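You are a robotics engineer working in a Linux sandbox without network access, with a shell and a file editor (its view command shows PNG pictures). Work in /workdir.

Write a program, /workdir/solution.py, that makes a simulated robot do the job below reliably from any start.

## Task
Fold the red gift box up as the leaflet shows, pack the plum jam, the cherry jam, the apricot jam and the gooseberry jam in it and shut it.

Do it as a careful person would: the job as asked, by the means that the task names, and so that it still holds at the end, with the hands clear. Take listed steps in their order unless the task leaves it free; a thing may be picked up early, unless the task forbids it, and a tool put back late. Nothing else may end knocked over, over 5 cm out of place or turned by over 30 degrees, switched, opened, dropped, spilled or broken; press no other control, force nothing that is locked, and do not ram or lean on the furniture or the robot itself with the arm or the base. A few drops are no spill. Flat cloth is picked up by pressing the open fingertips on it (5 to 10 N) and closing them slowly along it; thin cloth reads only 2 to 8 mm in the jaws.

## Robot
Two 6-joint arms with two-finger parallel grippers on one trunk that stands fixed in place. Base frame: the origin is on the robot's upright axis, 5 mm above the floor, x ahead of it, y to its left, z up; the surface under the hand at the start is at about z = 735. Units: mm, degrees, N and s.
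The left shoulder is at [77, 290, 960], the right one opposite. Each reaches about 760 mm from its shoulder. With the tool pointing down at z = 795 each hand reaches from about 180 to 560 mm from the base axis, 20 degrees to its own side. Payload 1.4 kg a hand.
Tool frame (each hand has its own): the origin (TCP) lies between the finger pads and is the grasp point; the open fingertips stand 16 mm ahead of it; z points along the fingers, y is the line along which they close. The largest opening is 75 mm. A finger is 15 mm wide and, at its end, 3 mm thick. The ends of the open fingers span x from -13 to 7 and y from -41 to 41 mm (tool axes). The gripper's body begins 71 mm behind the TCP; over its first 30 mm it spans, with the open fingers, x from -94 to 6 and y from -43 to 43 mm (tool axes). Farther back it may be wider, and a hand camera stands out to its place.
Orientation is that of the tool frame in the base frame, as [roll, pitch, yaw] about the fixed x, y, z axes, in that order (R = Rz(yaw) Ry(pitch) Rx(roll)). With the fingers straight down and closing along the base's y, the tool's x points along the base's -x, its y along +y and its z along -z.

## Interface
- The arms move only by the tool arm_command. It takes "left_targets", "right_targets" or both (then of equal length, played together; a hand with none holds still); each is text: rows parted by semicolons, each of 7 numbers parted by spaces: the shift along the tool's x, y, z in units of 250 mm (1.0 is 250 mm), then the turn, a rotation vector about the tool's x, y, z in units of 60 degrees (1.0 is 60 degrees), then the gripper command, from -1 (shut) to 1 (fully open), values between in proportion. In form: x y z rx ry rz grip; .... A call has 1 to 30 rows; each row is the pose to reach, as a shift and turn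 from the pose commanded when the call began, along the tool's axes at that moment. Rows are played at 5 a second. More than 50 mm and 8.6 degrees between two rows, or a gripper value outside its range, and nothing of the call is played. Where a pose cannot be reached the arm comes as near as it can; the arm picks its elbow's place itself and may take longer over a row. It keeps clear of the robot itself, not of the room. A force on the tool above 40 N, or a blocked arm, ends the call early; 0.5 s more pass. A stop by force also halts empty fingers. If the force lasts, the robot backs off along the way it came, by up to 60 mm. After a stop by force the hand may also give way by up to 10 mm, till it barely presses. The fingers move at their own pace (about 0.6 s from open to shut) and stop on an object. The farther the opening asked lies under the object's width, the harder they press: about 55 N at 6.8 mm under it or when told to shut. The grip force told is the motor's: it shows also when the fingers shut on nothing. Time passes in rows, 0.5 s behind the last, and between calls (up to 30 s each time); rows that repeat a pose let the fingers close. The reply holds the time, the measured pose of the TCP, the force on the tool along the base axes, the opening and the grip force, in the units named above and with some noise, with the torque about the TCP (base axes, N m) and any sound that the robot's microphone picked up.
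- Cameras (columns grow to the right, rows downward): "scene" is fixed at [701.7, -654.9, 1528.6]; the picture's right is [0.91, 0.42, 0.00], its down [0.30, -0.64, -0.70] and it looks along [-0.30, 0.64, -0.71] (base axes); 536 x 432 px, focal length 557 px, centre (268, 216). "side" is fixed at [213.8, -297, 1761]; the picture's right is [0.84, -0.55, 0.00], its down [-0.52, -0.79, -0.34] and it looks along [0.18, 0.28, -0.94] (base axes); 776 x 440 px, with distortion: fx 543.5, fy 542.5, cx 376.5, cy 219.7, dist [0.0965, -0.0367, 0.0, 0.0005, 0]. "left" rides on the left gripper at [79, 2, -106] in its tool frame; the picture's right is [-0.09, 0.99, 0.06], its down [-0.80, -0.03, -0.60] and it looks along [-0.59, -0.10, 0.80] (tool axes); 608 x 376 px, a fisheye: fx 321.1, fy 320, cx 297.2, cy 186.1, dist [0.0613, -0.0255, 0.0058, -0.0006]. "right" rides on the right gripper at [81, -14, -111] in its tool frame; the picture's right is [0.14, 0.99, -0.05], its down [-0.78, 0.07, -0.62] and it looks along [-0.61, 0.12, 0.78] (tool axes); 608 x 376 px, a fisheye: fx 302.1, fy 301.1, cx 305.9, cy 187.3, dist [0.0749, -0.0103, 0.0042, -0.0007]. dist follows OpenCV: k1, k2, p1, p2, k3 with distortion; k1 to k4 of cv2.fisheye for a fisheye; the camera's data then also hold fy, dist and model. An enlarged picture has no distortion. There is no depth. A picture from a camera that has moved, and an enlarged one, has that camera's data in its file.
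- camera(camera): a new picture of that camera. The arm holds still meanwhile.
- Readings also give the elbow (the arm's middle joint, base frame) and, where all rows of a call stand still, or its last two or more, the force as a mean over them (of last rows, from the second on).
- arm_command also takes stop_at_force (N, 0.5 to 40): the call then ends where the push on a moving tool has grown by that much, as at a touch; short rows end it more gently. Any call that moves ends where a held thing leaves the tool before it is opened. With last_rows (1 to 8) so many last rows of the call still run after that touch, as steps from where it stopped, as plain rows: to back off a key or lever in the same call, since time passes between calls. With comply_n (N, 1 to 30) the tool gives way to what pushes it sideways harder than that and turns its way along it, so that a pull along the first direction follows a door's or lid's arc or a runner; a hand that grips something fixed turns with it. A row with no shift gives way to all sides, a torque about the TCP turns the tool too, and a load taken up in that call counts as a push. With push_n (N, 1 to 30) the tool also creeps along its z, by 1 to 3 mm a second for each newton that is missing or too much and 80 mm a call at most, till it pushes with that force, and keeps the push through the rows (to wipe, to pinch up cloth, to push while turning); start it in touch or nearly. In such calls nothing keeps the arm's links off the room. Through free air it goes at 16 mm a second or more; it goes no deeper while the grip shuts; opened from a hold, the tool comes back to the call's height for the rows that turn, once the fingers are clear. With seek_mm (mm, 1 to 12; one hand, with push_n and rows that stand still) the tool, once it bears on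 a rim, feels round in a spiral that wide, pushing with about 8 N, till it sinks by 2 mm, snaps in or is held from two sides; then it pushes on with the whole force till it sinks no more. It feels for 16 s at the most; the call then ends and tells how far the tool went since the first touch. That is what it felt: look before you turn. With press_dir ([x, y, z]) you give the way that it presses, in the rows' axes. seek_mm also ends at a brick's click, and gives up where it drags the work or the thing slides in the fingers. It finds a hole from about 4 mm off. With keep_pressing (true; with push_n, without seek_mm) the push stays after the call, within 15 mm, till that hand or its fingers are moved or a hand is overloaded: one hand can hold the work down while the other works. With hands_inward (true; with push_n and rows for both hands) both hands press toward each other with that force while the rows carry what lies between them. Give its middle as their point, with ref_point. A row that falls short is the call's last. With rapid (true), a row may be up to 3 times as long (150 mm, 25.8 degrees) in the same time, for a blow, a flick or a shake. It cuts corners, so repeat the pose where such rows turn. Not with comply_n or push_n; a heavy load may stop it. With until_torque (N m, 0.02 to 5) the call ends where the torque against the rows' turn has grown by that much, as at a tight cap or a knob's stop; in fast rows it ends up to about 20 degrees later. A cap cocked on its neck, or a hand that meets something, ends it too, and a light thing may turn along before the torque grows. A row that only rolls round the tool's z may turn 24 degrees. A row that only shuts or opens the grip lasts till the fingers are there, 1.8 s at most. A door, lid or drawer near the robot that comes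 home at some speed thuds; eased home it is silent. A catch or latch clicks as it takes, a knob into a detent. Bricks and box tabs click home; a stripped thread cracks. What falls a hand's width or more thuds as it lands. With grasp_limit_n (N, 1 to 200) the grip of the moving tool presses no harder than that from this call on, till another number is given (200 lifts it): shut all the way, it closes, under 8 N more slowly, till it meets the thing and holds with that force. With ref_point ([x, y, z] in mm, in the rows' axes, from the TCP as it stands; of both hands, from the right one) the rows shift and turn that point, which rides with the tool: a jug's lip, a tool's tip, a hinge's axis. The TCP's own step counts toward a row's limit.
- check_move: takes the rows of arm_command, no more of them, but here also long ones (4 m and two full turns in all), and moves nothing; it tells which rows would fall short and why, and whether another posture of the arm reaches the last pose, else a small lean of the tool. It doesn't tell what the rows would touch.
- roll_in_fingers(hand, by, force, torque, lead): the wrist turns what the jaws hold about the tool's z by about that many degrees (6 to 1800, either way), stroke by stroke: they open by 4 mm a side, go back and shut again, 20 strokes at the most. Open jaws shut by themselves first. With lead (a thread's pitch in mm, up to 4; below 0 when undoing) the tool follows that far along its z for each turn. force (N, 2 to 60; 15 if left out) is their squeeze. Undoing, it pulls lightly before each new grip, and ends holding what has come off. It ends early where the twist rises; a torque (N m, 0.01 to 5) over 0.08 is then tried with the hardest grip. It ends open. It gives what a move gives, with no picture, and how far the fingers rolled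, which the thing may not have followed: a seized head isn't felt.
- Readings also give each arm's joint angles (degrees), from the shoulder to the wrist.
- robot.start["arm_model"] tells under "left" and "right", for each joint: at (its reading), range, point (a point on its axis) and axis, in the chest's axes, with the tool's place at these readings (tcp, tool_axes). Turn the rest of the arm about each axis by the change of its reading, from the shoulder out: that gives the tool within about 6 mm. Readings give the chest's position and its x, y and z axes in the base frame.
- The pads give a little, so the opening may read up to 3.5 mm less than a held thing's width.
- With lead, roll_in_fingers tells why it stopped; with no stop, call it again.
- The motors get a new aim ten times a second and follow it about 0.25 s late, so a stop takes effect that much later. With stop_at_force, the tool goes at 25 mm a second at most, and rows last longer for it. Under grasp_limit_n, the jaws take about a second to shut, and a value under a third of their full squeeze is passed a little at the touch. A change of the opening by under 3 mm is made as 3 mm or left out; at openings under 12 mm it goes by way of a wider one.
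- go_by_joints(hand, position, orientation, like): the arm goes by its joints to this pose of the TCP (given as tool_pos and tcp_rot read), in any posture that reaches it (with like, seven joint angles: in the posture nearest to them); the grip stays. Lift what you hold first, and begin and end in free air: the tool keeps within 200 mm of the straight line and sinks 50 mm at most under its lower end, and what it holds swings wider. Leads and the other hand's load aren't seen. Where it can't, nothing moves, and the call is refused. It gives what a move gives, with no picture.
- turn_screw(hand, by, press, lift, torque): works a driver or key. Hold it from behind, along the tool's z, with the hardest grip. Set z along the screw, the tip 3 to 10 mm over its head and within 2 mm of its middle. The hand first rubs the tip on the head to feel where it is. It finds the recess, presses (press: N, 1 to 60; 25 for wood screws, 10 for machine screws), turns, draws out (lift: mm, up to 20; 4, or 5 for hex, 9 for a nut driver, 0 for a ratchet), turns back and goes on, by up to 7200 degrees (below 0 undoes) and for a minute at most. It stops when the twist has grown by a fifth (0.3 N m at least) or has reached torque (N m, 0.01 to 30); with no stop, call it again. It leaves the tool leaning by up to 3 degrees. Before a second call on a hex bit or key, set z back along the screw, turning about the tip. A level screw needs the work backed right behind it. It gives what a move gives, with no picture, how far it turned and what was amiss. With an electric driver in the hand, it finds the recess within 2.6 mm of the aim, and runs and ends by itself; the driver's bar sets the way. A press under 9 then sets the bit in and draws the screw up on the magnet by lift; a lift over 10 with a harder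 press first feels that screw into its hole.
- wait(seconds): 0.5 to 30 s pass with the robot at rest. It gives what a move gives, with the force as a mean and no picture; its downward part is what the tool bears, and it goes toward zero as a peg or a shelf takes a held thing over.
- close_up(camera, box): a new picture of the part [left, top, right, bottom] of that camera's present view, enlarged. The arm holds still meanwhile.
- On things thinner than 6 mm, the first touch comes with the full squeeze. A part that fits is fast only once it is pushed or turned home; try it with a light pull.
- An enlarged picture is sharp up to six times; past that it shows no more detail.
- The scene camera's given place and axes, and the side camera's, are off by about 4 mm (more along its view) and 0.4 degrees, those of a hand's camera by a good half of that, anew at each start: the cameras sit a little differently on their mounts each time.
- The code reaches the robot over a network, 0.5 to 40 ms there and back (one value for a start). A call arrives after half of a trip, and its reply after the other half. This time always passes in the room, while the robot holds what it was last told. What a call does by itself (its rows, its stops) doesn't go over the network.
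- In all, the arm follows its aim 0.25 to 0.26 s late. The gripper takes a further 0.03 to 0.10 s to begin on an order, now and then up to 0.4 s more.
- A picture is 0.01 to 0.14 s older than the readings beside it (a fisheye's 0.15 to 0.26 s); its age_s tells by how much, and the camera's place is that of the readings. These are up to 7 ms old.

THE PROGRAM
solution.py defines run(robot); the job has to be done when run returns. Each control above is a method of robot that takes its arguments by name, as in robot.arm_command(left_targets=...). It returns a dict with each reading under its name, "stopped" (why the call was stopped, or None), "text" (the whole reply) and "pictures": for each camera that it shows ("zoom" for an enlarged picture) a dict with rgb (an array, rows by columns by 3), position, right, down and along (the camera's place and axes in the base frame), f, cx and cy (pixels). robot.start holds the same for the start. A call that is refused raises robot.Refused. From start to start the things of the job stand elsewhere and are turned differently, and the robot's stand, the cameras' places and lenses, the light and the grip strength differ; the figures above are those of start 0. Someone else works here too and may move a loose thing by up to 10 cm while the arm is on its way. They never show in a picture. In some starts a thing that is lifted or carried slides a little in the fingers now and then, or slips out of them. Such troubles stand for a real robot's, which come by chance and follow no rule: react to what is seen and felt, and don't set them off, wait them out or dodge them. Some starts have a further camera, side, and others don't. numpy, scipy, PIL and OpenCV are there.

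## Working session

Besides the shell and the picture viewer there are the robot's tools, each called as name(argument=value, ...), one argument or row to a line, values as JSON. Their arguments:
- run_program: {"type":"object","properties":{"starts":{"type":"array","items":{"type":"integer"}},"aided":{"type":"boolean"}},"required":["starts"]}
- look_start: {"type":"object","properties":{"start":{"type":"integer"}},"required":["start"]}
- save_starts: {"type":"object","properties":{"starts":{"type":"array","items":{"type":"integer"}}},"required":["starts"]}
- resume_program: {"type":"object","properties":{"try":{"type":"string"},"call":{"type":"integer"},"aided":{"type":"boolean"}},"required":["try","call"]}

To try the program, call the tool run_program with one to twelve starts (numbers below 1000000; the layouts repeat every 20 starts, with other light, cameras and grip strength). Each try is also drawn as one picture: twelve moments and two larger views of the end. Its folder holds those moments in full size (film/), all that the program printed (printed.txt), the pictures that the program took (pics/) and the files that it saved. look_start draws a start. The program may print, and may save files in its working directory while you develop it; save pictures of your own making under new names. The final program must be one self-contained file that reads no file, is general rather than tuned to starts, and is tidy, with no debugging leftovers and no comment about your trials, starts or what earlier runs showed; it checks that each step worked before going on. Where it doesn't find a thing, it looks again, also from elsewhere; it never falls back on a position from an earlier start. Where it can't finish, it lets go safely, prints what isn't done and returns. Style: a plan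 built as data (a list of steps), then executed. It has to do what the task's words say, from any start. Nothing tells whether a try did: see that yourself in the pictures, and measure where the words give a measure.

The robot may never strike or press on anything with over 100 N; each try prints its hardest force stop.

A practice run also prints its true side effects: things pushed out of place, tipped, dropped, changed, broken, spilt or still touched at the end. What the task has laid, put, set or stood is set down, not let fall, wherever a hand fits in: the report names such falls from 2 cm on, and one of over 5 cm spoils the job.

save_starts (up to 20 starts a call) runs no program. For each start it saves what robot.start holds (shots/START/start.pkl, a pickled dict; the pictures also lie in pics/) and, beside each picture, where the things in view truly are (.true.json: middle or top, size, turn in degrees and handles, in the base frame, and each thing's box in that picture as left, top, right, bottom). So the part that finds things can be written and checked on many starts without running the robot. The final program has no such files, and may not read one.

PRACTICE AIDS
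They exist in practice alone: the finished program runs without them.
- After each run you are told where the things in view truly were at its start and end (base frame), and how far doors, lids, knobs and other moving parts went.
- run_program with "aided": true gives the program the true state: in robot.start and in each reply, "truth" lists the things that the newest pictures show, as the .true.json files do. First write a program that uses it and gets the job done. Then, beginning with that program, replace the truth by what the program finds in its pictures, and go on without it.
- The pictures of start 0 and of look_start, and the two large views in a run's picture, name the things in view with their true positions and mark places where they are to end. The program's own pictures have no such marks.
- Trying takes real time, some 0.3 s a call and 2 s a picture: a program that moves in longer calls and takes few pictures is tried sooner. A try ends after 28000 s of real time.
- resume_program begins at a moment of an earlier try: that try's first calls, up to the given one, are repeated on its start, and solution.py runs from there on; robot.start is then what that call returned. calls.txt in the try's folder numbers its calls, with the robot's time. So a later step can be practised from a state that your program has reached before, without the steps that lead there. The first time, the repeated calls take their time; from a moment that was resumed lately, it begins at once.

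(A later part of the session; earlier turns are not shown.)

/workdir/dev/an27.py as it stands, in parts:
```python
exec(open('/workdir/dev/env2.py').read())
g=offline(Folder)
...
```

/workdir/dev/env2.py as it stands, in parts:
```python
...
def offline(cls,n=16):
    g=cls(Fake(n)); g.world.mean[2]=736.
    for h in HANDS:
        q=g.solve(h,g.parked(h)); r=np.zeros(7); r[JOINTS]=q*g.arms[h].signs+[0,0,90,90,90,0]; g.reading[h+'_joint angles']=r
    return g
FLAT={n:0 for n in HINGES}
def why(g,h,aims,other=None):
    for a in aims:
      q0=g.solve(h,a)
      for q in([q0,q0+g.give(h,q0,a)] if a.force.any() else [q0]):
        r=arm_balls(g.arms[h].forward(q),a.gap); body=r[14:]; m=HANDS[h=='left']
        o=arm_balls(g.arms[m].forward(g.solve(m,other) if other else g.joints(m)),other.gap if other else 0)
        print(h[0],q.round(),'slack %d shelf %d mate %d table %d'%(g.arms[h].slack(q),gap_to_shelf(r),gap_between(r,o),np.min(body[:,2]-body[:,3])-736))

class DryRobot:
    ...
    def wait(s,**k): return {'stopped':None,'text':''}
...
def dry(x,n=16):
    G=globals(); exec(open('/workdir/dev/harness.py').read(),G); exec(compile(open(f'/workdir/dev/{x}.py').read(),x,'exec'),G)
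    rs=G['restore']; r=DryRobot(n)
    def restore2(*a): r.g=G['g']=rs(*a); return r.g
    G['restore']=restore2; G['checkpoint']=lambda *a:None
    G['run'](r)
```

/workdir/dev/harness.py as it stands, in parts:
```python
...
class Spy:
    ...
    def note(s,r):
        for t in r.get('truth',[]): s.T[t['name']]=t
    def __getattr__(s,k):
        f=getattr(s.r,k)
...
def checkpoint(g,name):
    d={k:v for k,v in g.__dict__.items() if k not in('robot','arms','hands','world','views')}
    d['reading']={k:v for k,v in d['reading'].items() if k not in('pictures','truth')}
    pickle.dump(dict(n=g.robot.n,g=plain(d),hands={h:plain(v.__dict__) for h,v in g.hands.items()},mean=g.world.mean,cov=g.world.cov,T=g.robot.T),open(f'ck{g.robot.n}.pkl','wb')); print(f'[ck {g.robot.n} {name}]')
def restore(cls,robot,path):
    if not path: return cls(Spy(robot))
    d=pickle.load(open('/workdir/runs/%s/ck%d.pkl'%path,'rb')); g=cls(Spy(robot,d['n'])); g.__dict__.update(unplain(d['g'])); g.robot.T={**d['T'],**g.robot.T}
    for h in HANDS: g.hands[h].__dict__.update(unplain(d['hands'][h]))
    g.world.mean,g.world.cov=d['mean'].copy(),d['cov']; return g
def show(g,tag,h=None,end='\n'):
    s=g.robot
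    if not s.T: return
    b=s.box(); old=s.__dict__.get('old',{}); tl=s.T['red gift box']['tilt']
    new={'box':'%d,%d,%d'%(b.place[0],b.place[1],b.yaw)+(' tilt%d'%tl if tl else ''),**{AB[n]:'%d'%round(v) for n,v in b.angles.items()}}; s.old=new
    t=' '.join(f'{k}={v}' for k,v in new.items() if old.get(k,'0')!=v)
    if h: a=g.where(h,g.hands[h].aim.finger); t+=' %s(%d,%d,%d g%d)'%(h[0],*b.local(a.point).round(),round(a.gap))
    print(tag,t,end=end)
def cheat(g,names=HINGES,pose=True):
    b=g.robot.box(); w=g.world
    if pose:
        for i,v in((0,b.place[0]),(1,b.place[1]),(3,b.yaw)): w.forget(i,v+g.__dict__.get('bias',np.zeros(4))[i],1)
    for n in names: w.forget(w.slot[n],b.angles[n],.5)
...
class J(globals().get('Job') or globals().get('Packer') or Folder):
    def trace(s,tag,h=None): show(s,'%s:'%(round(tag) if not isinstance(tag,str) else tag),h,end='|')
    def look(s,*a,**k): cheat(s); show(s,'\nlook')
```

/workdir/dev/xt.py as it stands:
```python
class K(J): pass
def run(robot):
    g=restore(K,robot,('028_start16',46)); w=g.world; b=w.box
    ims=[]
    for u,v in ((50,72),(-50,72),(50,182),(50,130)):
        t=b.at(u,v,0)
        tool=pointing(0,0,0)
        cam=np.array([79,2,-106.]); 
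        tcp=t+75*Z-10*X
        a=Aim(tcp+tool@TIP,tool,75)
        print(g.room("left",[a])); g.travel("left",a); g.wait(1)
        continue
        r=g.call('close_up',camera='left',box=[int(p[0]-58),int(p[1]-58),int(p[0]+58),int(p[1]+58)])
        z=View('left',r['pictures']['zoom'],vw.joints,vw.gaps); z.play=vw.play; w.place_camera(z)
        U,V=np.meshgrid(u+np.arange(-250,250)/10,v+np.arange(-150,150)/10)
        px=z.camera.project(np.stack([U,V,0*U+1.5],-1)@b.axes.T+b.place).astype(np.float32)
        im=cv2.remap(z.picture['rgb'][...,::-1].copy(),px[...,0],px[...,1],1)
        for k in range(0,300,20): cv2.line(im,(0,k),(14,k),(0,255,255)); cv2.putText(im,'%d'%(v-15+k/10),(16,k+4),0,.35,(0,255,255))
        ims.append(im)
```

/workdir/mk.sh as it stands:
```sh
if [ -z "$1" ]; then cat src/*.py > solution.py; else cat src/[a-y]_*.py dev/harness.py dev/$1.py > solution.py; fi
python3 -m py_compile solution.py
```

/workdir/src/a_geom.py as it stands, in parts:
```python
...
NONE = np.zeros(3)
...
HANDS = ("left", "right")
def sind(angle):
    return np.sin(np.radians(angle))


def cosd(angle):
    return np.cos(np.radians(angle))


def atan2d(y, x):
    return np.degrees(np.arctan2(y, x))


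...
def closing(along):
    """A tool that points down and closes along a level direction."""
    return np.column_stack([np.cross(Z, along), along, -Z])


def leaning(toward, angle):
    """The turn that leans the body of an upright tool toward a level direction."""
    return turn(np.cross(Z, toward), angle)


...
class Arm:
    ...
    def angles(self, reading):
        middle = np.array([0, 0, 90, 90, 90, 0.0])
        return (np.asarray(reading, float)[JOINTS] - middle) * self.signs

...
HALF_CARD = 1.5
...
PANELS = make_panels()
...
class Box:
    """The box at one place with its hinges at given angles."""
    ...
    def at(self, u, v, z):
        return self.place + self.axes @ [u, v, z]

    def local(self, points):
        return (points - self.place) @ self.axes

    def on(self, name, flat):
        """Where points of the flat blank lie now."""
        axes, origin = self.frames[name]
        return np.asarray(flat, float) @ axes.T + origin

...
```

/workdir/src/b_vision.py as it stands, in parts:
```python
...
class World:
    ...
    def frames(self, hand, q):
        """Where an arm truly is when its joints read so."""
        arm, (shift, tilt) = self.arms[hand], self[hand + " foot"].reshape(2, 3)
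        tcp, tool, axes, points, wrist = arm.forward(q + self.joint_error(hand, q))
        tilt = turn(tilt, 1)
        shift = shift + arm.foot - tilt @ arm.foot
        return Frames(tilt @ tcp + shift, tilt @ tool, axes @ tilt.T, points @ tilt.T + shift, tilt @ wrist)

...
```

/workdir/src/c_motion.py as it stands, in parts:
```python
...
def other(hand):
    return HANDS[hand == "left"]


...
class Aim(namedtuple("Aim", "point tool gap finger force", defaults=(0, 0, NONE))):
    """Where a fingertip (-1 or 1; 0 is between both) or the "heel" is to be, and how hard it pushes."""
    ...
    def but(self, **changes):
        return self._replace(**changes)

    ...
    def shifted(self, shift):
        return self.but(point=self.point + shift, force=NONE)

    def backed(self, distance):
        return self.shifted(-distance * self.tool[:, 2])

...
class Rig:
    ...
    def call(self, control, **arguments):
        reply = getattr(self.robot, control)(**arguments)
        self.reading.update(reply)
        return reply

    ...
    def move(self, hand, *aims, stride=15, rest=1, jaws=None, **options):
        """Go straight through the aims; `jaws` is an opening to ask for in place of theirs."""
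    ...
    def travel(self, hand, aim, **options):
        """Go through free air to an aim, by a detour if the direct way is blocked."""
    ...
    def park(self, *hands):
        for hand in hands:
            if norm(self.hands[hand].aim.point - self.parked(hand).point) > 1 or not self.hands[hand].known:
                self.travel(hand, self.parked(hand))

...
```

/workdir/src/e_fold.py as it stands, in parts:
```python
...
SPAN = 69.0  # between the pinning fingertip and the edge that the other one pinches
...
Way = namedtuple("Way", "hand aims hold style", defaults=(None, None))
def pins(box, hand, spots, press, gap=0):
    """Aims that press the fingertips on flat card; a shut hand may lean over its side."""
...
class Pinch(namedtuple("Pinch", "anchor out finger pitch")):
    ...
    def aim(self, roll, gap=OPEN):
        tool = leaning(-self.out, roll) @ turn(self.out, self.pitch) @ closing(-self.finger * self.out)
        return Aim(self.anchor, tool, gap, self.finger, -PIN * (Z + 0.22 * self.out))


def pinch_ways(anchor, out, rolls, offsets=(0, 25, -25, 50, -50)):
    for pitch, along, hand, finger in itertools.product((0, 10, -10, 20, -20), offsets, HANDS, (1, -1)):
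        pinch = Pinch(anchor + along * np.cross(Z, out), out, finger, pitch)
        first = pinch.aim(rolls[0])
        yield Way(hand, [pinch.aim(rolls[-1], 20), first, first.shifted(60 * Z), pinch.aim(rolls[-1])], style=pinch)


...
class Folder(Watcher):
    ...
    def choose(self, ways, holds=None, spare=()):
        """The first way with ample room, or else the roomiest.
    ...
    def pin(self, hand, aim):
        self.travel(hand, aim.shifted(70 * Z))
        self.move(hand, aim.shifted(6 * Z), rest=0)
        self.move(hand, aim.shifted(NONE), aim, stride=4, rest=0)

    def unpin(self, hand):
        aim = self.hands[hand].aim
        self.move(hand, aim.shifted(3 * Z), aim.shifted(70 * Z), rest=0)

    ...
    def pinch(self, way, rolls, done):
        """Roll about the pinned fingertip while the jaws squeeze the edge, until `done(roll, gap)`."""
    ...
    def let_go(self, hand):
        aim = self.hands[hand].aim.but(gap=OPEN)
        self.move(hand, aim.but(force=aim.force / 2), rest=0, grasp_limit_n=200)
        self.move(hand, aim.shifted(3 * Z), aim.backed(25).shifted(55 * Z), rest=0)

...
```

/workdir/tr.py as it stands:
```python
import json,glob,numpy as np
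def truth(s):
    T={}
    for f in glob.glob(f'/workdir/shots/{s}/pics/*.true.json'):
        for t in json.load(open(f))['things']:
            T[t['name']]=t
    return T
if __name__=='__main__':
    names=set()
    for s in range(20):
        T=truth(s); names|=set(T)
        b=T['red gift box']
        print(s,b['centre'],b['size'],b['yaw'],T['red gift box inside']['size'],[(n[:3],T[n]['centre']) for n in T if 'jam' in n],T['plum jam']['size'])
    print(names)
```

resume_program(
  try="048_start16",
  call=305,
  aided=true,
)

```text
start 16: the program ran to its end; ended at 546 s after 22 calls; force stops 0; side effects: jam box is still touched; picture: runs/060_start16/film.png
truly, at the start (base frame, mm): red gift box middle [386.0, -31.0, 736.0], turned 179.0 degrees; plum jam middle [597.0, -182.0, 763.0], turned 37.0 degrees; red gift box inside top [386.0, -33.0, 738.0], turned 179.0 degrees; cherry jam middle [645.0, -10.0, 763.0], turned -122.0 degrees; apricot jam middle [617.0, -100.0, 763.0], turned 0.0 degrees; gooseberry jam middle [566.0, -290.0, 763.0], turned -155.0 degrees; red gift box right front ear middle [272.0, 74.0, 736.0], turned to -0.0 degrees (shut 90.0, open 0.0); red gift box lid middle [381.0, -230.0, 736.0], turned to 0.0 degrees (shut 90.0, open 0.0); red gift box right side middle [269.0, -28.0, 736.0], turned to 0.0 degrees (shut 90.0, open 0.0); red gift box back wall middle [384.0, -133.0, 736.0], turned to -0.0 degrees (shut 90.0, open 0.0); red gift box left lid wing middle [488.0, -236.0, 736.0], turned to 0.0 degrees (shut 90.0, open 0.0); red gift box lid flap middle [379.0, -323.0, 736.0], turned to 0.0 degrees (shut 90.0, open 0.0); red gift box right lid wing middle [275.0, -231.0, 736.0], turned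 to 0.0 degrees (shut 90.0, open 0.0); red gift box front wall middle [389.0, 71.0, 736.0], turned to -0.0 degrees (shut 90.0, open 0.0); red gift box wall top middle [390.0, 100.0, 736.0], turned to -0.0 degrees (shut 90.0, open 0.0); red gift box left back ear middle [501.0, -136.0, 736.0], turned to 0.0 degrees (shut 90.0, open 0.0)
truly, at the end (base frame, mm): red gift box middle [352.0, -23.0, 736.0], turned 179.0 degrees; plum jam middle [597.0, -182.0, 763.0], turned 37.0 degrees; red gift box inside top [352.0, -25.0, 738.0], turned 179.0 degrees; cherry jam middle [645.0, -10.0, 763.0], turned -122.0 degrees; apricot jam middle [617.0, -100.0, 763.0], turned 0.0 degrees; gooseberry jam middle [566.0, -290.0, 763.0], turned -155.0 degrees; red gift box wall top middle [353.0, 50.0, 788.0], turned to 88.4 degrees (shut 90.0, open 0.0); red gift box right front ear middle [291.0, 52.0, 762.0], turned to 89.6 degrees (shut 90.0, open 0.0); red gift box right back ear middle [286.0, -99.0, 762.0], turned to 82.1 degrees (shut 90.0, open 0.0); red gift box back wall middle [349.0, -125.0, 736.0], turned to 0.0 degrees (shut 90.0, open 0.0); red gift box inner wall middle [353.0, 47.0, 762.0], turned to 90.8 degrees (shut 90.0, open 0.0); red gift box front wall middle [353.0, 54.0, 762.0], turned to 89.4 degrees (shut 90.0, open 0.0); red gift box right side middle [260.0, -21.0, 762.0], turned to 89.2 degrees (shut 90.0, open 0.0); red gift box left back ear middle [414.0, -104.0, 762.0], turned to 78.2 degrees (shut 90.0, open 0.0); red gift box left side middle [443.0, -25.0, 762.0], turned to 89.2 degrees (shut 90.0, open 0.0); red gift box left front ear middle [416.0, 49.0, 762.0], turned to 89.6 degrees (shut 90.0, open 0.0)
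truly, parts that move: red gift box right front ear turns from 90 (shut) to 0 (open) degrees: -0 at the start, -0 to 97.1 on the way, 89.6 at the end; red gift box lid turns from 90 (shut) to 0 (open) degrees: 0 at the start, 0 to 0 on the way, 0 at the end; red gift box right side turns from 90 (shut) to 0 (open) degrees: 0 at the start, 0 to 89.2 on the way, 89.2 at the end; red gift box back wall turns from 90 (shut) to 0 (open) degrees: -0 at the start, -0 to -0 on the way, 0 at the end; red gift box left lid wing turns from 90 (shut) to 0 (open) degrees: 0 at the start, 0 to 0 on the way, 0 at the end; red gift box lid flap turns from 90 (shut) to 0 (open) degrees: 0 at the start, 0 to 0 on the way, 0 at the end; red gift box right lid wing turns from 90 (shut) to 0 (open) degrees: 0 at the start, 0 to 0 on the way, 0 at the end; red gift box front wall turns from 90 (shut) to 0 (open) degrees: -0 at the start, -0 to 91.1 on the way, 89.4 at the end

look box=352,-23,-1 front=52 top=30 inner=21 LS=84 LFE=83 LBE=78 RS=84 RFE=83 RBE=82
[61.3 73.  65.1]
[29, 27, 16, 16, 8, 4, 18, 14]
f0:  l(-55,120,79 g50)|f0: front=81 top=33 LS=83 LFE=88 RS=83 RFE=88 l(-55,64,79 g50)|f0: front=91 top=55 inner=37 LS=84 LFE=97 RS=84 RFE=97 l(-54,81,26 g48)|f3: top=52 inner=61 LFE=95 RFE=95 l(-55,79,27 g38)|f2: front=90 inner=98 LS=86 LFE=91 RS=86 RFE=91 l(-54,80,25 g23)|f7: top=58 inner=120 LS=88 LFE=90 RS=88 RFE=90 l(-55,80,25 g9)|f6: top=59 l(-55,76,26 g9)|[ck 319 pitched]
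0 f6 F6:  l(61,76,65 g9)|[-56.1  73.   25.8]
6 f6 F10: inner=119 l(61,76,65 g9)|[-55.9  72.5  25.7]
12 f5 F17: top=60 l(61,76,64 g9)|[-56.   72.7  24.5]
18 f6 F21: top=66 inner=114 l(61,75,63 g9)|[-56.4  72.7  23.4]
  ~ heard: click, click
24 f7 F26: top=80 inner=100 LS=89 RS=89 l(60,77,60 g9)|[-57.   74.   21.1]
28 f7 F29: top=81 inner=99 l(58,77,55 g9)|[-59.5  74.9  17.4]
[ck 325 pressed]
open: front=91 top=89 inner=91|
look front=89 top=88
[ck 327 locked]
```

```bash
cd /workdir && cp dev/x5.py dev/old_heel.py && cat > dev/x5.py <<'E'
WALLS = [name for name in PANELS if "side" in name or "ear" in name]
TRAY = WALLS + ["front", "top", "inner"]

def wall_aims(box, end, keys, u=0, pitch=0, flip=1):
    """Aims at the front (1) or back (-1) wall from keys (finger, out from the crease, height, lean outward, opening, push outward, push up)."""
    out, outer = end * box.axes[:, 1], end * flip
    tool = leaning(box.axes[:, 0], pitch) @ closing(outer * out)
    return [Aim(box.at(u, end * (76.5 + v), z), leaning(out, lean) @ tool, gap, finger * outer, outward * out + up * Z)
            for finger, v, z, lean, gap, outward, up in keys]

def wall_ways(box, end, keys, hands, us=(0, 25, -25)):
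    for pitch, u, hand, flip in itertools.product((0, 10, -10), us, hands, (1, -1)):
        yield Way(hand, wall_aims(box, end, keys, u, pitch, flip))

def along_hinge(box, name, flat, up, keys, sign):
    """Aims that point down a hinge, from keys (heading of the pads, opening, inner finger's edge: out, in)."""
    axes = box.frames[PANELS[name].parent][0]
    out, inward, corner = axes @ PANELS[name].out, axes[:, 2], box.on(name, flat)
    aims = []
    for heading, gap, a, n in keys:
        radial, across = (cosd(h) * out + sind(h) * inward for h in (heading, heading + 90))
        x, z = sign * radial, -axes @ up
        aims.append(Aim(corner + a * out + n * inward + (15 + 8 * sign) * radial - gap / 2 * across, np.column_stack([x, np.cross(z, x), z]), gap))
    return aims

def polar(h, r, off): return r * cosd(h) - off * sind(h), r * sind(h) + off * cosd(h)

class K(J):
    def run_way(self, way, tag='', stride=8):
        for a in way.aims:
            self.move(way.hand, a, stride=stride, rest=0); self.trace(tag)
    def lift_flap(self):
        rolls = (-3, -3, 0, 4, 8, 12, 16, 20, 24, 24)
        for _ in range(3):
            self.look(); box = self.world.box
            if box.angles["flap"] > 9: return
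            _, v, z = box.local(box.on("flap", [0, -314.3, -HALF_CARD]))
            way = self.choose(pinch_ways(box.at(0, v + np.sqrt(SPAN**2 - z**2), HALF_CARD), -box.axes[:, 1], rolls))
            self.pinch(way, rolls, lambda roll, gap: gap < 50)
            self.let_go(way.hand)
    def ridge_pins(self, hand):
        return [w.aims[0] for w in wall_ways(self.world.box, 1, [(0, -12, 52, 60, 0, 0, -20)], [hand])]
    def raise_back(self):
        box = self.world.box
        keys = [(1, 250, 5, 55, 45, 0, 0), (1, 250, 0.5, 55, 45, 0, -4), (1, 212, 0.5, 55, 45, -2, -2)]
        keys += [(1, 208 * cosd(a), 208 * sind(a), 55 - a / 6, 45, -sind(a), cosd(a)) for a in range(5, 96, 15)]
        keys += [(1, -157 * sind(a), 51 + 157 * cosd(a), 40, 45, -1.3 * cosd(a), -1.3 * sind(a)) for a in range(20, 51, 15)]
        way = self.choose(wall_ways(box, -1, keys, ["right"]), self.ridge_pins)
        self.pin("left", way.hold)
        self.travel(way.hand, way.aims[0].shifted(50 * Z))
        self.run_way(way, stride=12)
        self.wait(5)
        self.move(way.hand, *[a.but(force=NONE) for a in way.aims[-2:-6:-1]], rest=0)
        self.move(way.hand, self.hands[way.hand].aim.backed(60)); self.look(); self.unpin("left")
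    def floor_pins(self, hand):
        return pins(self.world.box, hand, [(0, -10), (0, -25)], 22, 50)
    def wings(self):
        for side, s in (("left", 1), ("right", -1)):
            name = side + " wing"
            self.look(); box = self.world.box
            def ways():
                for h0 in (35, 45, 55):
                    keys = [(h0, 75, -10, 12), (58, 52, -10, 2), (74, 38, -10, 2), (92, 20, -8, 3)] + [(h, 5, *polar(h, r, 2.5)) for h, r in ((105, 15), (120, 20), (135, 24), (105, 20), (75, 20))]
                    yield Way("right", along_hinge(box, name, [87 * s, -238, 0], -Y, keys, -1), style=h0)
            way = self.choose(ways(), self.floor_pins); print(way.style)
            if s == 1: self.pin("left", way.hold)
            self.travel("right", way.aims[0].backed(85)); self.run_way(way)
            a = way.aims[-1].but(gap=20); self.move("right", a, a.backed(85)); self.look(); box = self.world.box
            checkpoint(self, 'twisted')
            keys = [(0, 45, 50, 33), (0, 45, 5, 33), (0, 40, -32, 33), (0, 7, -32, 5)] if s == 1 else [(0, 45, 45, 33), (0, 45, 0, 33), (0, 40, -40, 33), (0, 7, -40, 5)]
            way = self.choose([Way("right", along_hinge(box, name, [87 * s, -241, 0], -Y, keys, -s))], lambda h: [self.hands[h].aim])
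            self.travel("right", way.aims[0].backed(85)); self.run_way(way, 'sq')
            self.wait(3); a = way.aims[-1].but(gap=60).shifted(25 * box.frames["lid"][0][:, 2])
            self.move("right", a); self.trace('open'); self.move("right", a.backed(85)); self.look()
            checkpoint(self, 'wing')
def run(robot):
    g=restore(K,robot,('060_start16',327)); g.unpin('right'); g.lift_flap(); checkpoint(g,'flap lifted'); g.raise_back(); checkpoint(g,'back'); g.wings()
E
cat > dev/an28.py <<'E'
exec(open('/workdir/dev/env2.py').read())
src=open('dev/x5.py').read().replace('g.lift_flap();','g.robot.T["red gift box lid flap"]["now"]=15; g.look();').replace("g.wings()","g.robot.T['red gift box back wall']['now']=47; g.robot.T['red gift box lid']['now']=22; g.wings()")
open('dev/xt.py','w').write(src); dry('xt')
E
sh mk.sh x5; python3 dev/an28.py
```

```text
look box=352,-23,-1 front=89 top=88 inner=91 flap=15 LS=89 LFE=90 LBE=78 RS=89 RFE=90 RBE=82
: |: |: |: |: |: |: |: |: |: |: |: |: |
look 

look back=47 lid=22Traceback (most recent call last):
  File "/workdir/dev/an28.py", line 3, in <module>
    open('dev/xt.py','w').write(src); dry('xt')
                                      ~~~^^^^^^
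  File "<string>", line 40, in dry
  File "xt", line 77, in run
  File "xt", line 65, in wings
  File "/workdir/src/e_fold.py", line 91, in choose
    raise NoRoom("the arms have no room for it")
NoRoom: the arms have no room for it
```

```bash
cd /workdir && cat > dev/an29.py <<'E'
exec(open('/workdir/dev/env2.py').read()); exec(open('dev/harness.py').read()); exec(open('dev/x5.py').read())
g=offline(K)
for place,yaw,lid in (((352,-23,737),0,22),((352,60,737),0,22),((352,-23,737),0,42)):
  box=Box(place,yaw,{**FLAT,**{n:90 for n in TRAY},'back':47,'lid':lid})
  for s,side in((1,'left'),(-1,'right')):
    keys = [(45, 75, -10, 12), (58, 52, -10, 2), (92, 20, -8, 3)] + [(h, 5, *polar(h, r, 2.5)) for h, r in ( (135, 24),)]
    print(place,lid,side); why(g,'right',along_hinge(box,side+' wing',[87*s,-238,0],-Y,keys,-1)+along_hinge(box,side+' wing',[87*s,-241,0],-Y,[(0, 45, 45, 33),(0, 7, -40, 5)],-s))
E
python3 dev/an29.py
```

```text
(352, -23, 737) 22 left
r [-11.  39. -16. -26.  21.  34.] slack 24 shelf 45 mate 492 table 169
r [-12.  35. -12. -28.  21.  45.] slack 26 shelf 45 mate 484 table 169
r [-16.  27.  -1. -33.  20.  75.] slack 30 shelf 45 mate 465 table 169
r [-19.  16.  15. -38.  20. 115.] slack 2 shelf 45 mate 444 table 169
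r [ -8.  50. -37. -17.  21.  -9.] slack 15 shelf 45 mate 497 table 169
r [ -9.  29.   0. -33.  21. -10.] slack 30 shelf 45 mate 491 table 169
(352, -23, 737) 22 right
r [-28. -23.  54. -42.  18. 105.] slack 12 shelf 45 mate 392 table 169
r [-28. -19.  51. -43.  18.  92.] slack 26 shelf 45 mate 391 table 169
r [-29.  -8.  41. -43.  18.  58.] slack 41 shelf 45 mate 381 table 169
r [-23.   3.  31. -42.  19.  20.] slack 39 shelf 45 mate 410 table 169
r [-21. -16.  50. -42.  20. -22.] slack 35 shelf 36 mate 408 table 169
r [-13.   3.  34. -42.  21. -14.] slack 39 shelf 45 mate 457 table 169
(352, 60, 737) 22 left
r [-21.  43. -24. -27.  20.  23.] slack 25 shelf 45 mate 453 table 169
r [-22.  40. -20. -29.  19.  34.] slack 26 shelf 45 mate 445 table 169
r [-27.  33. -10. -33.  19.  63.] slack 31 shelf 45 mate 403 table 169
r [-31.  22.   6. -40.  18. 103.] slack 15 shelf 45 mate 379 table 169
r [-18.  56. -47. -16.  20. -19.] slack 14 shelf 45 mate 471 table 169
r [-20.  32.  -5. -35.  20. -22.] slack 33 shelf 45 mate 432 table 169
(352, 60, 737) 22 right
r [-47. -11.  46. -51.  14.  86.] slack 32 shelf 45 mate 313 table 169
r [-46.  -8.  43. -51.  14.  74.] slack 42 shelf 45 mate 314 table 169
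r [-44.   1.  32. -49.  15.  43.] slack 46 shelf 45 mate 304 table 169
r [-37.  10.  22. -46.  17.   6.] slack 43 shelf 45 mate 340 table 169
r [-40.  -7.  44. -50.  16. -42.] slack 41 shelf 36 mate 329 table 169
r [-28.   8.  29. -47.  18. -30.] slack 45 shelf 45 mate 382 table 169
(352, -23, 737) 42 left
r [-23.  48. -35. -13.   1.  22.] slack 11 shelf 45 mate 445 table 169
r [-25.  45. -30. -15.   1.  33.] slack 13 shelf 45 mate 436 table 169
r [-30.  38. -19. -20.   1.  62.] slack 18 shelf 45 mate 409 table 169
r [-33.  28.  -2. -26.   1. 102.] slack 16 shelf 45 mate 385 table 169
r [-20.  69. -76.   7.   1. -20.] slack -14 shelf 45 mate 465 table 169
r [-23.  35. -14. -22.   1. -23.] slack 19 shelf 45 mate 433 table 169
(352, -23, 737) 42 right
r [-50.  -5.  38. -34.   1.  85.] slack 31 shelf 45 mate 323 table 169
r [-49.  -1.  34. -34.   1.  73.] slack 31 shelf 45 mate 323 table 169
r [-46.   8.  24. -33.   1.  42.] slack 31 shelf 45 mate 312 table 169
r [-40.  16.  15. -31.   1.   5.] slack 29 shelf 45 mate 346 table 169
r [-43.  -2.  35. -33.   1. -43.] slack 30 shelf 43 mate 347 table 169
r [-31.  11.  20. -32.   1. -31.] slack 29 shelf 45 mate 388 table 169
```

```bash
cd /workdir && sed -i 's/((105, 15), (120, 20), (135, 24), (105, 20), (75, 20))/((105, 15), (115, 18), (126, 21), (100, 20), (70, 20))/' dev/x5.py && sh mk.sh x5; python3 dev/an28.py
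```

```text
look box=352,-23,-1 front=89 top=88 inner=91 flap=15 LS=89 LFE=90 LBE=78 RS=89 RFE=90 RBE=82
: |: |: |: |: |: |: |: |: |: |: |: |: |
look 

look back=47 lid=22Traceback (most recent call last):
  File "/workdir/dev/an28.py", line 3, in <module>
    open('dev/xt.py','w').write(src); dry('xt')
                                      ~~~^^^^^^
  File "<string>", line 40, in dry
  File "xt", line 77, in run
  File "xt", line 65, in wings
  File "/workdir/src/e_fold.py", line 91, in choose
    raise NoRoom("the arms have no room for it")
NoRoom: the arms have no room for it
```

```bash
cd /workdir && sed -i 's/\[(0, -10), (0, -25)\], 22, 50)/[(0, 0), (-15, 0), (-15, -15)], 25)/' dev/x5.py && sh mk.sh x5; python3 dev/an28.py
```

```text
look box=352,-23,-1 front=89 top=88 inner=91 flap=15 LS=89 LFE=90 LBE=78 RS=89 RFE=90 RBE=82
: |: |: |: |: |: |: |: |: |: |: |: |: |
look 

look back=47 lid=22
35
: |: |: |: |: |: |: |: |: |
look 
sq: |sq: |sq: |sq: |open: |
look 

look 
45
: |: |: |: |: |: |: |: |: |
look 
sq: |sq: |sq: |sq: |open: |
look 
```

resume_program(
  try="060_start16",
  call=327,
  aided=true,
)

```text
start 16: the program crashed; ended at 613 s after 38 calls; force stops 0; side effects: none; picture: runs/061_start16/film.png
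truly, at the start (base frame, mm): red gift box middle [386.0, -31.0, 736.0], turned 179.0 degrees; plum jam middle [597.0, -182.0, 763.0], turned 37.0 degrees; red gift box inside top [386.0, -33.0, 738.0], turned 179.0 degrees; cherry jam middle [645.0, -10.0, 763.0], turned -122.0 degrees; apricot jam middle [617.0, -100.0, 763.0], turned 0.0 degrees; gooseberry jam middle [566.0, -290.0, 763.0], turned -155.0 degrees; red gift box right front ear middle [272.0, 74.0, 736.0], turned to -0.0 degrees (shut 90.0, open 0.0); red gift box lid middle [381.0, -230.0, 736.0], turned to 0.0 degrees (shut 90.0, open 0.0); red gift box right side middle [269.0, -28.0, 736.0], turned to 0.0 degrees (shut 90.0, open 0.0); red gift box back wall middle [384.0, -133.0, 736.0], turned to -0.0 degrees (shut 90.0, open 0.0); red gift box left lid wing middle [488.0, -236.0, 736.0], turned to 0.0 degrees (shut 90.0, open 0.0); red gift box lid flap middle [379.0, -323.0, 736.0], turned to 0.0 degrees (shut 90.0, open 0.0); red gift box right lid wing middle [275.0, -231.0, 736.0], turned to 0.0 degrees (shut 90.0, open 0.0); red gift box front wall middle [389.0, 71.0, 736.0], turned to -0.0 degrees (shut 90.0, open 0.0); red gift box wall top middle [390.0, 100.0, 736.0], turned to -0.0 degrees (shut 90.0, open 0.0); red gift box left back ear middle [501.0, -136.0, 736.0], turned to 0.0 degrees (shut 90.0, open 0.0)
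truly, at the end (base frame, mm): red gift box middle [351.0, -24.0, 736.0], turned 179.0 degrees; plum jam middle [597.0, -182.0, 763.0], turned 37.0 degrees; red gift box inside top [351.0, -26.0, 738.0], turned 179.0 degrees; cherry jam middle [645.0, -10.0, 763.0], turned -122.0 degrees; apricot jam middle [617.0, -100.0, 763.0], turned 0.0 degrees; gooseberry jam middle [566.0, -290.0, 763.0], turned -155.0 degrees; red gift box wall top middle [353.0, 49.0, 787.0], turned to 89.3 degrees (shut 90.0, open 0.0); red gift box inner wall middle [353.0, 45.0, 762.0], turned to 89.9 degrees (shut 90.0, open 0.0); red gift box front wall middle [353.0, 53.0, 762.0], turned to 89.4 degrees (shut 90.0, open 0.0); red gift box right front ear middle [290.0, 50.0, 762.0], turned to 89.6 degrees (shut 90.0, open 0.0); red gift box left front ear middle [415.0, 48.0, 762.0], turned to 89.6 degrees (shut 90.0, open 0.0); red gift box right side middle [259.0, -22.0, 762.0], turned to 89.2 degrees (shut 90.0, open 0.0); red gift box left side middle [443.0, -26.0, 762.0], turned to 89.2 degrees (shut 90.0, open 0.0); red gift box right back ear middle [286.0, -100.0, 762.0], turned to 82.1 degrees (shut 90.0, open 0.0); red gift box left back ear middle [414.0, -104.0, 762.0], turned to 78.4 degrees (shut 90.0, open 0.0); red gift box back wall middle [349.0, -127.0, 736.0], turned to 0.2 degrees (shut 90.0, open 0.0)
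truly, parts that move: red gift box right front ear turns from 90 (shut) to 0 (open) degrees: -0 at the start, -0 to 97.1 on the way, 89.6 at the end; red gift box lid turns from 90 (shut) to 0 (open) degrees: 0 at the start, 0 to 55.1 on the way, 55.1 at the end; red gift box right side turns from 90 (shut) to 0 (open) degrees: 0 at the start, 0 to 89.2 on the way, 89.2 at the end; red gift box back wall turns from 90 (shut) to 0 (open) degrees: -0 at the start, -0.1 to 0.2 on the way, 0.2 at the end; red gift box left lid wing turns from 90 (shut) to 0 (open) degrees: 0 at the start, 0 to 0.1 on the way, 0.1 at the end; red gift box lid flap turns from 90 (shut) to 0 (open) degrees: 0 at the start, 0 to 42.9 on the way, 19.6 at the end; red gift box right lid wing turns from 90 (shut) to 0 (open) degrees: 0 at the start, 0 to 0.1 on the way, 0.1 at the end; red gift box front wall turns from 90 (shut) to 0 (open) degrees: -0 at the start, -0 to 91.1 on the way, 89.4 at the end

look box=351,-23,-1 front=89 top=88 inner=91 LS=89 LFE=90 LBE=78 RS=89 RFE=90 RBE=82
-3f12F26: box=351,-25,-1 r(-5,-241,-3 g69)|-3f11F26:  r(-5,-241,-3 g69)|0f12F25: flap=3 r(-5,-240,-2 g69)|4f9F24: flap=9 r(-4,-239,-2 g69)|8f14F25: flap=16 r(-4,-238,-2 g68)|12f11F27: flap=22 r(-4,-238,-2 g68)|16f15F25: flap=30 r(-4,-238,-2 g67)|20f11F24: flap=37 r(-4,-238,-1 g65)|24f10F26: flap=42 r(-3,-239,-1 g63)|24f10F25: flap=43 r(-4,-239,-2 g63)|
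look flap=18
[ck 344 flap lifted]
: front=90|: |: top=89|: lid=3|: lid=10 flap=19|: box=351,-25,-1 tilt2 lid=20|: lid=38|: lid=55 flap=20|: box=351,-25,-1|: |: |: |: |
look 
[ck 365 back]

look box=351,-24,-1 front=89 inner=90
Traceback (most recent call last):
  File "solution.py", line 1236, in run
    g=restore(K,robot,('060_start16',327)); g.unpin('right'); g.lift_flap(); checkpoint(g,'flap lifted'); g.raise_back(); checkpoint(g,'back'); g.wings()
                                                                                                                                                ~~~~~~~^^
  File "solution.py", line 1224, in wings
    way = self.choose(ways(), self.floor_pins); print(way.style)
  File "solution.py", line 1019, in choose
    raise NoRoom("the arms have no room for it")
<run_path>.NoRoom: the arms have no room for it
```

View /workdir/runs/061_start16/film.png

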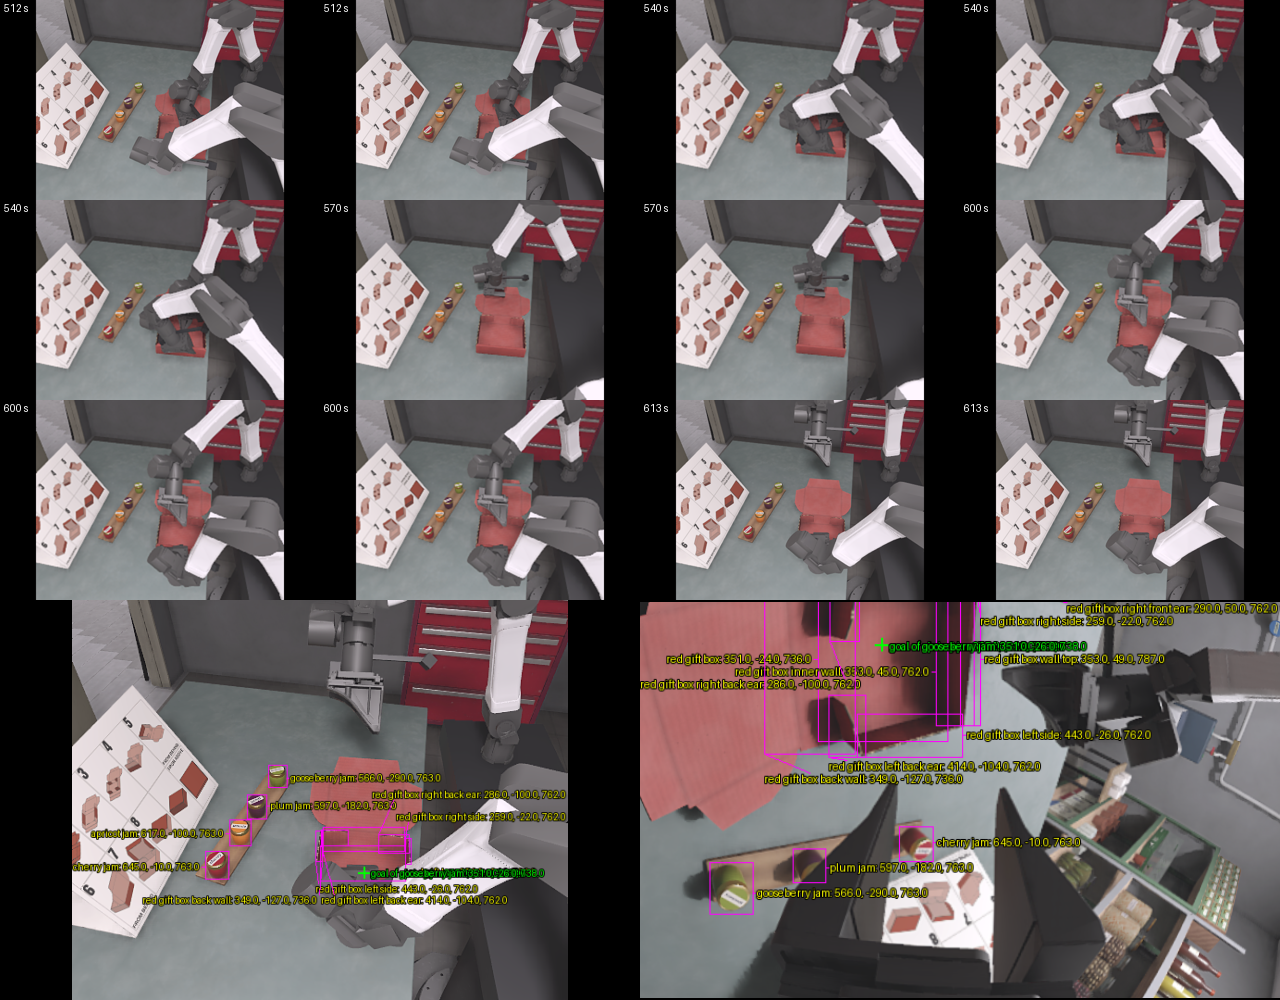

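```bash
cd /workdir && python3 - <<'E'
s=open('dev/x5.py').read()
a=s.index('    def floor_pins'); 
s=s[:a]+'''    def floor_pins(self, hand):
        return pins(self.world.box, hand, [(0, 0), (-15, 0), (-15, -15)], 25)
    def keep(self, holds):
        return lambda hand: [self.hands[hand].aim] if self.hands[hand].aim.force.any() else holds(hand)
    def begin(self, way, back):
        mate = other(way.hand)
        if way.hold is not self.hands[mate].aim:
            self.park(way.hand); self.pin(mate, way.hold)
        self.travel(way.hand, way.aims[0].backed(back))
    def station(self, name):
        s = 1 if "left" in name else -1
        if "wing" in name: return [87 * s, -240, 0], -Y, 85
        return [118 * s, PANELS[name].pivot[1], 0], s * X, 50
    def twist(self, name, holds):
        self.look(); box = self.world.box; flat, up, back = self.station(name)
        def ways():
            for h0 in (35, 45, 55):
                keys = [(h0, 75, -10, 12), (58, 52, -10, 2), (74, 38, -10, 2), (92, 20, -8, 3)] + [(h, 5, *polar(h, r, 2.5)) for h, r in ((105, 15), (115, 18), (126, 21), (100, 20), (70, 20))]
                yield Way("right", along_hinge(box, name, flat, up, keys, -1), style=h0)
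        way = self.choose(ways(), self.keep(holds)); print(way.style)
        self.begin(way, back); self.run_way(way)
        a = way.aims[-1].but(gap=20); self.move("right", a, a.backed(back))
    def squeeze(self, name, holds):
        self.look(); box = self.world.box; flat, up, back = self.station(name)
        start = (43 if "wing" in name else 60) * cosd(box.angles[name]) + 10
        def ways():
            for sign, h in itertools.product((-1, 1), (0, 20)):
                k = (sign + 1) / 2
                yield Way("right", along_hinge(box, name, flat, up, [(h, 45, start + 5 * k, 33), (h, 42, 0, 33), (0, 38, -30 - 8 * k, 30), (0, 7, -32 - 8 * k, 5), (0, 70, -32 - 8 * k, 63)], sign), style=(sign, h))
        way = self.choose(ways(), self.keep(holds)); print(way.style)
        self.begin(way, back); self.run_way(way._replace(aims=way.aims[:-1]), 'sq')
        self.wait(3); a = way.aims[-1]
        self.move("right", a); self.trace('open'); self.move("right", a.backed(back)); self.look()
def run(robot):
    g=restore(K,robot,('061_start16',344))
    for side in HANDS: g.squeeze(side+' back ear', g.ridge_pins)
    checkpoint(g,'ears'); g.raise_back(); checkpoint(g,'back'); 
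    #DRY
    for side in HANDS: g.twist(side+' wing', g.floor_pins); checkpoint(g,'tw'); g.squeeze(side+' wing', g.floor_pins); checkpoint(g,'sq')
'''
s=s.replace('''["right"]), self.ridge_pins)
        self.pin("left", way.hold)
''','''["right"]), self.keep(self.ridge_pins))
''')
open('dev/x5.py','w').write(s)
E
cat > dev/an28.py <<'E'
exec(open('/workdir/dev/env2.py').read())
src=open('dev/x5.py').read().replace("#DRY","g.robot.T['red gift box back wall']['now']=47; g.robot.T['red gift box lid']['now']=22; g.robot.T['red gift box left lid wing']['now']=60; g.robot.T['red gift box right lid wing']['now']=60")
open('dev/xt.py','w').write(src); dry('xt')
E
sh mk.sh x5; python3 dev/an28.py
```

```text
look box=351,-25,-1 front=89 top=88 inner=91 flap=18 LS=89 LFE=90 LBE=78 RS=89 RFE=90 RBE=82
(1, 0)
sq: |sq: |sq: |sq: |open: |
look 

look 
(1, 0)
sq: |sq: |sq: |sq: |open: |
look 
: |: |: |: |: |: |: |: |: |: |: |: |: |
look 

look back=47 lid=22 LW=60 RW=60
35
: |: |: |: |: |: |: |: |: |
look 
(-1, 0)
sq: |sq: |sq: |sq: |open: |
look 

look 
45
: |: |: |: |: |: |: |: |: |
look 
(1, 0)
sq: |sq: |sq: |sq: |open: |
look 
```

resume_program(
  try="061_start16",
  call=344,
  aided=true,
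)

```text
start 16: the program crashed; ended at 647 s after 38 calls; force stops 0; side effects: none; picture: runs/062_start16/film.png
truly, at the start (base frame, mm): red gift box middle [386.0, -31.0, 736.0], turned 179.0 degrees; plum jam middle [597.0, -182.0, 763.0], turned 37.0 degrees; red gift box inside top [386.0, -33.0, 738.0], turned 179.0 degrees; cherry jam middle [645.0, -10.0, 763.0], turned -122.0 degrees; apricot jam middle [617.0, -100.0, 763.0], turned 0.0 degrees; gooseberry jam middle [566.0, -290.0, 763.0], turned -155.0 degrees; red gift box right front ear middle [272.0, 74.0, 736.0], turned to -0.0 degrees (shut 90.0, open 0.0); red gift box lid middle [381.0, -230.0, 736.0], turned to 0.0 degrees (shut 90.0, open 0.0); red gift box right side middle [269.0, -28.0, 736.0], turned to 0.0 degrees (shut 90.0, open 0.0); red gift box back wall middle [384.0, -133.0, 736.0], turned to -0.0 degrees (shut 90.0, open 0.0); red gift box left lid wing middle [488.0, -236.0, 736.0], turned to 0.0 degrees (shut 90.0, open 0.0); red gift box lid flap middle [379.0, -323.0, 736.0], turned to 0.0 degrees (shut 90.0, open 0.0); red gift box right lid wing middle [275.0, -231.0, 736.0], turned to 0.0 degrees (shut 90.0, open 0.0); red gift box front wall middle [389.0, 71.0, 736.0], turned to -0.0 degrees (shut 90.0, open 0.0); red gift box wall top middle [390.0, 100.0, 736.0], turned to -0.0 degrees (shut 90.0, open 0.0); red gift box left back ear middle [501.0, -136.0, 736.0], turned to 0.0 degrees (shut 90.0, open 0.0)
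truly, at the end (base frame, mm): red gift box middle [351.0, -24.0, 736.0], turned 179.0 degrees; plum jam middle [597.0, -182.0, 763.0], turned 37.0 degrees; red gift box inside top [351.0, -26.0, 738.0], turned 179.0 degrees; cherry jam middle [645.0, -10.0, 763.0], turned -122.0 degrees; apricot jam middle [617.0, -100.0, 763.0], turned 0.0 degrees; gooseberry jam middle [566.0, -290.0, 763.0], turned -155.0 degrees; red gift box wall top middle [353.0, 49.0, 788.0], turned to 88.9 degrees (shut 90.0, open 0.0); red gift box lid flap middle [347.0, -186.0, 928.0], turned to 18.7 degrees (shut 90.0, open 0.0); red gift box inner wall middle [353.0, 45.0, 762.0], turned to 90.3 degrees (shut 90.0, open 0.0); red gift box front wall middle [353.0, 52.0, 762.0], turned to 89.4 degrees (shut 90.0, open 0.0); red gift box right front ear middle [290.0, 50.0, 762.0], turned to 89.6 degrees (shut 90.0, open 0.0); red gift box right side middle [259.0, -22.0, 762.0], turned to 89.5 degrees (shut 90.0, open 0.0); red gift box left side middle [443.0, -27.0, 762.0], turned to 89.3 degrees (shut 90.0, open 0.0); red gift box lid middle [348.0, -161.0, 840.0], turned to 24.3 degrees (shut 90.0, open 0.0); red gift box right back ear middle [286.0, -92.0, 762.0], turned to 99.0 degrees (shut 90.0, open 0.0); red gift box left back ear middle [413.0, -95.0, 762.0], turned to 98.7 degrees (shut 90.0, open 0.0)
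truly, parts that move: red gift box right front ear turns from 90 (shut) to 0 (open) degrees: -0 at the start, -0 to 90.1 on the way, 89.6 at the end; red gift box lid turns from 90 (shut) to 0 (open) degrees: 0 at the start, 0 to 48.5 on the way, 24.3 at the end; red gift box right side turns from 90 (shut) to 0 (open) degrees: 0 at the start, 0 to 89.6 on the way, 89.5 at the end; red gift box back wall turns from 90 (shut) to 0 (open) degrees: -0 at the start, -0.1 to -0 on the way, -0 at the end; red gift box left lid wing turns from 90 (shut) to 0 (open) degrees: 0 at the start, 0 to 0.1 on the way, 0.1 at the end; red gift box lid flap turns from 90 (shut) to 0 (open) degrees: 0 at the start, 0 to 42.9 on the way, 18.7 at the end; red gift box right lid wing turns from 90 (shut) to 0 (open) degrees: 0 at the start, 0 to 0.1 on the way, 0.1 at the end; red gift box front wall turns from 90 (shut) to 0 (open) degrees: -0 at the start, -0 to 90.5 on the way, 89.4 at the end

look box=351,-25,-1 front=89 top=88 inner=91 flap=18 LS=89 LFE=90 LBE=78 RS=89 RFE=90 RBE=82
(1, 0)
sq: front=90 top=89|sq: LBE=90|sq: LBE=135|sq: box=350,-25,-2 top=90 LBE=172|open: LBE=99|
look 

look 
(1, 0)
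sq: |sq: RBE=90|sq: RBE=138|sq: box=351,-25,-1 RBE=172|open: RS=90 RBE=99|
look 
[ck 364 ears]
: |: |: inner=90|: lid=3|: lid=10 flap=19|: lid=12|: lid=13|: |: lid=12|: lid=11|: lid=17|: lid=32|: lid=48|
look lid=24
[ck 382 back]

look box=351,-24,-1 front=89 top=89
Traceback (most recent call last):
  File "solution.py", line 1251, in run
    for side in HANDS: g.twist(side+' wing', g.floor_pins); checkpoint(g,'tw'); g.squeeze(side+' wing', g.floor_pins); checkpoint(g,'sq')
                       ~~~~~~~^^^^^^^^^^^^^^^^^^^^^^^^^^^^
  File "solution.py", line 1232, in twist
    way = self.choose(ways(), self.keep(holds)); print(way.style)
  File "solution.py", line 1019, in choose
    raise NoRoom("the arms have no room for it")
<run_path>.NoRoom: the arms have no room for it
```

```bash
cd /workdir && python3 - <<'E'
p='dev/harness.py'; s=open(p).read()
s=s.replace("""        for t in r.get('truth',[]): s.T[t['name']]=t
""","""        now={t['name']:t for t in r.get('truth',[])}; s.T.update(now)
        if 'red gift box lid' in now and 'red gift box back wall' not in now and 'red gift box' in s.T:
            _,v,z=s.box().local(np.array(now['red gift box lid']['pivot'])); s.T['red gift box back wall']={'now':atan2d(z,-76.6-v)}
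""")
s=s.replace("def look(s,*a,**k): cheat(s); show(s,'\\nlook')","""def look(s,*a,**k):
        if 'side' in s.fixed and hasattr(s.robot.r,'camera'): s.call('camera',camera='side')
        cheat(s); show(s,'\\nlook')""")
open(p,'w').write(s)
s=open('dev/x5.py').read()
s=s[:s.index('def run(')]+'''def run(robot):
    g=restore(K,robot,('062_start16',382))
    #DRY
    for side in HANDS: g.twist(side+' wing', g.floor_pins); checkpoint(g,'tw'); g.squeeze(side+' wing', g.floor_pins); checkpoint(g,'sq')
'''
open('dev/x5.py','w').write(s)
E
sh mk.sh x5; python3 dev/an28.py | tail -2
```

```text
sq: |sq: |sq: |sq: |open: |
look 
```

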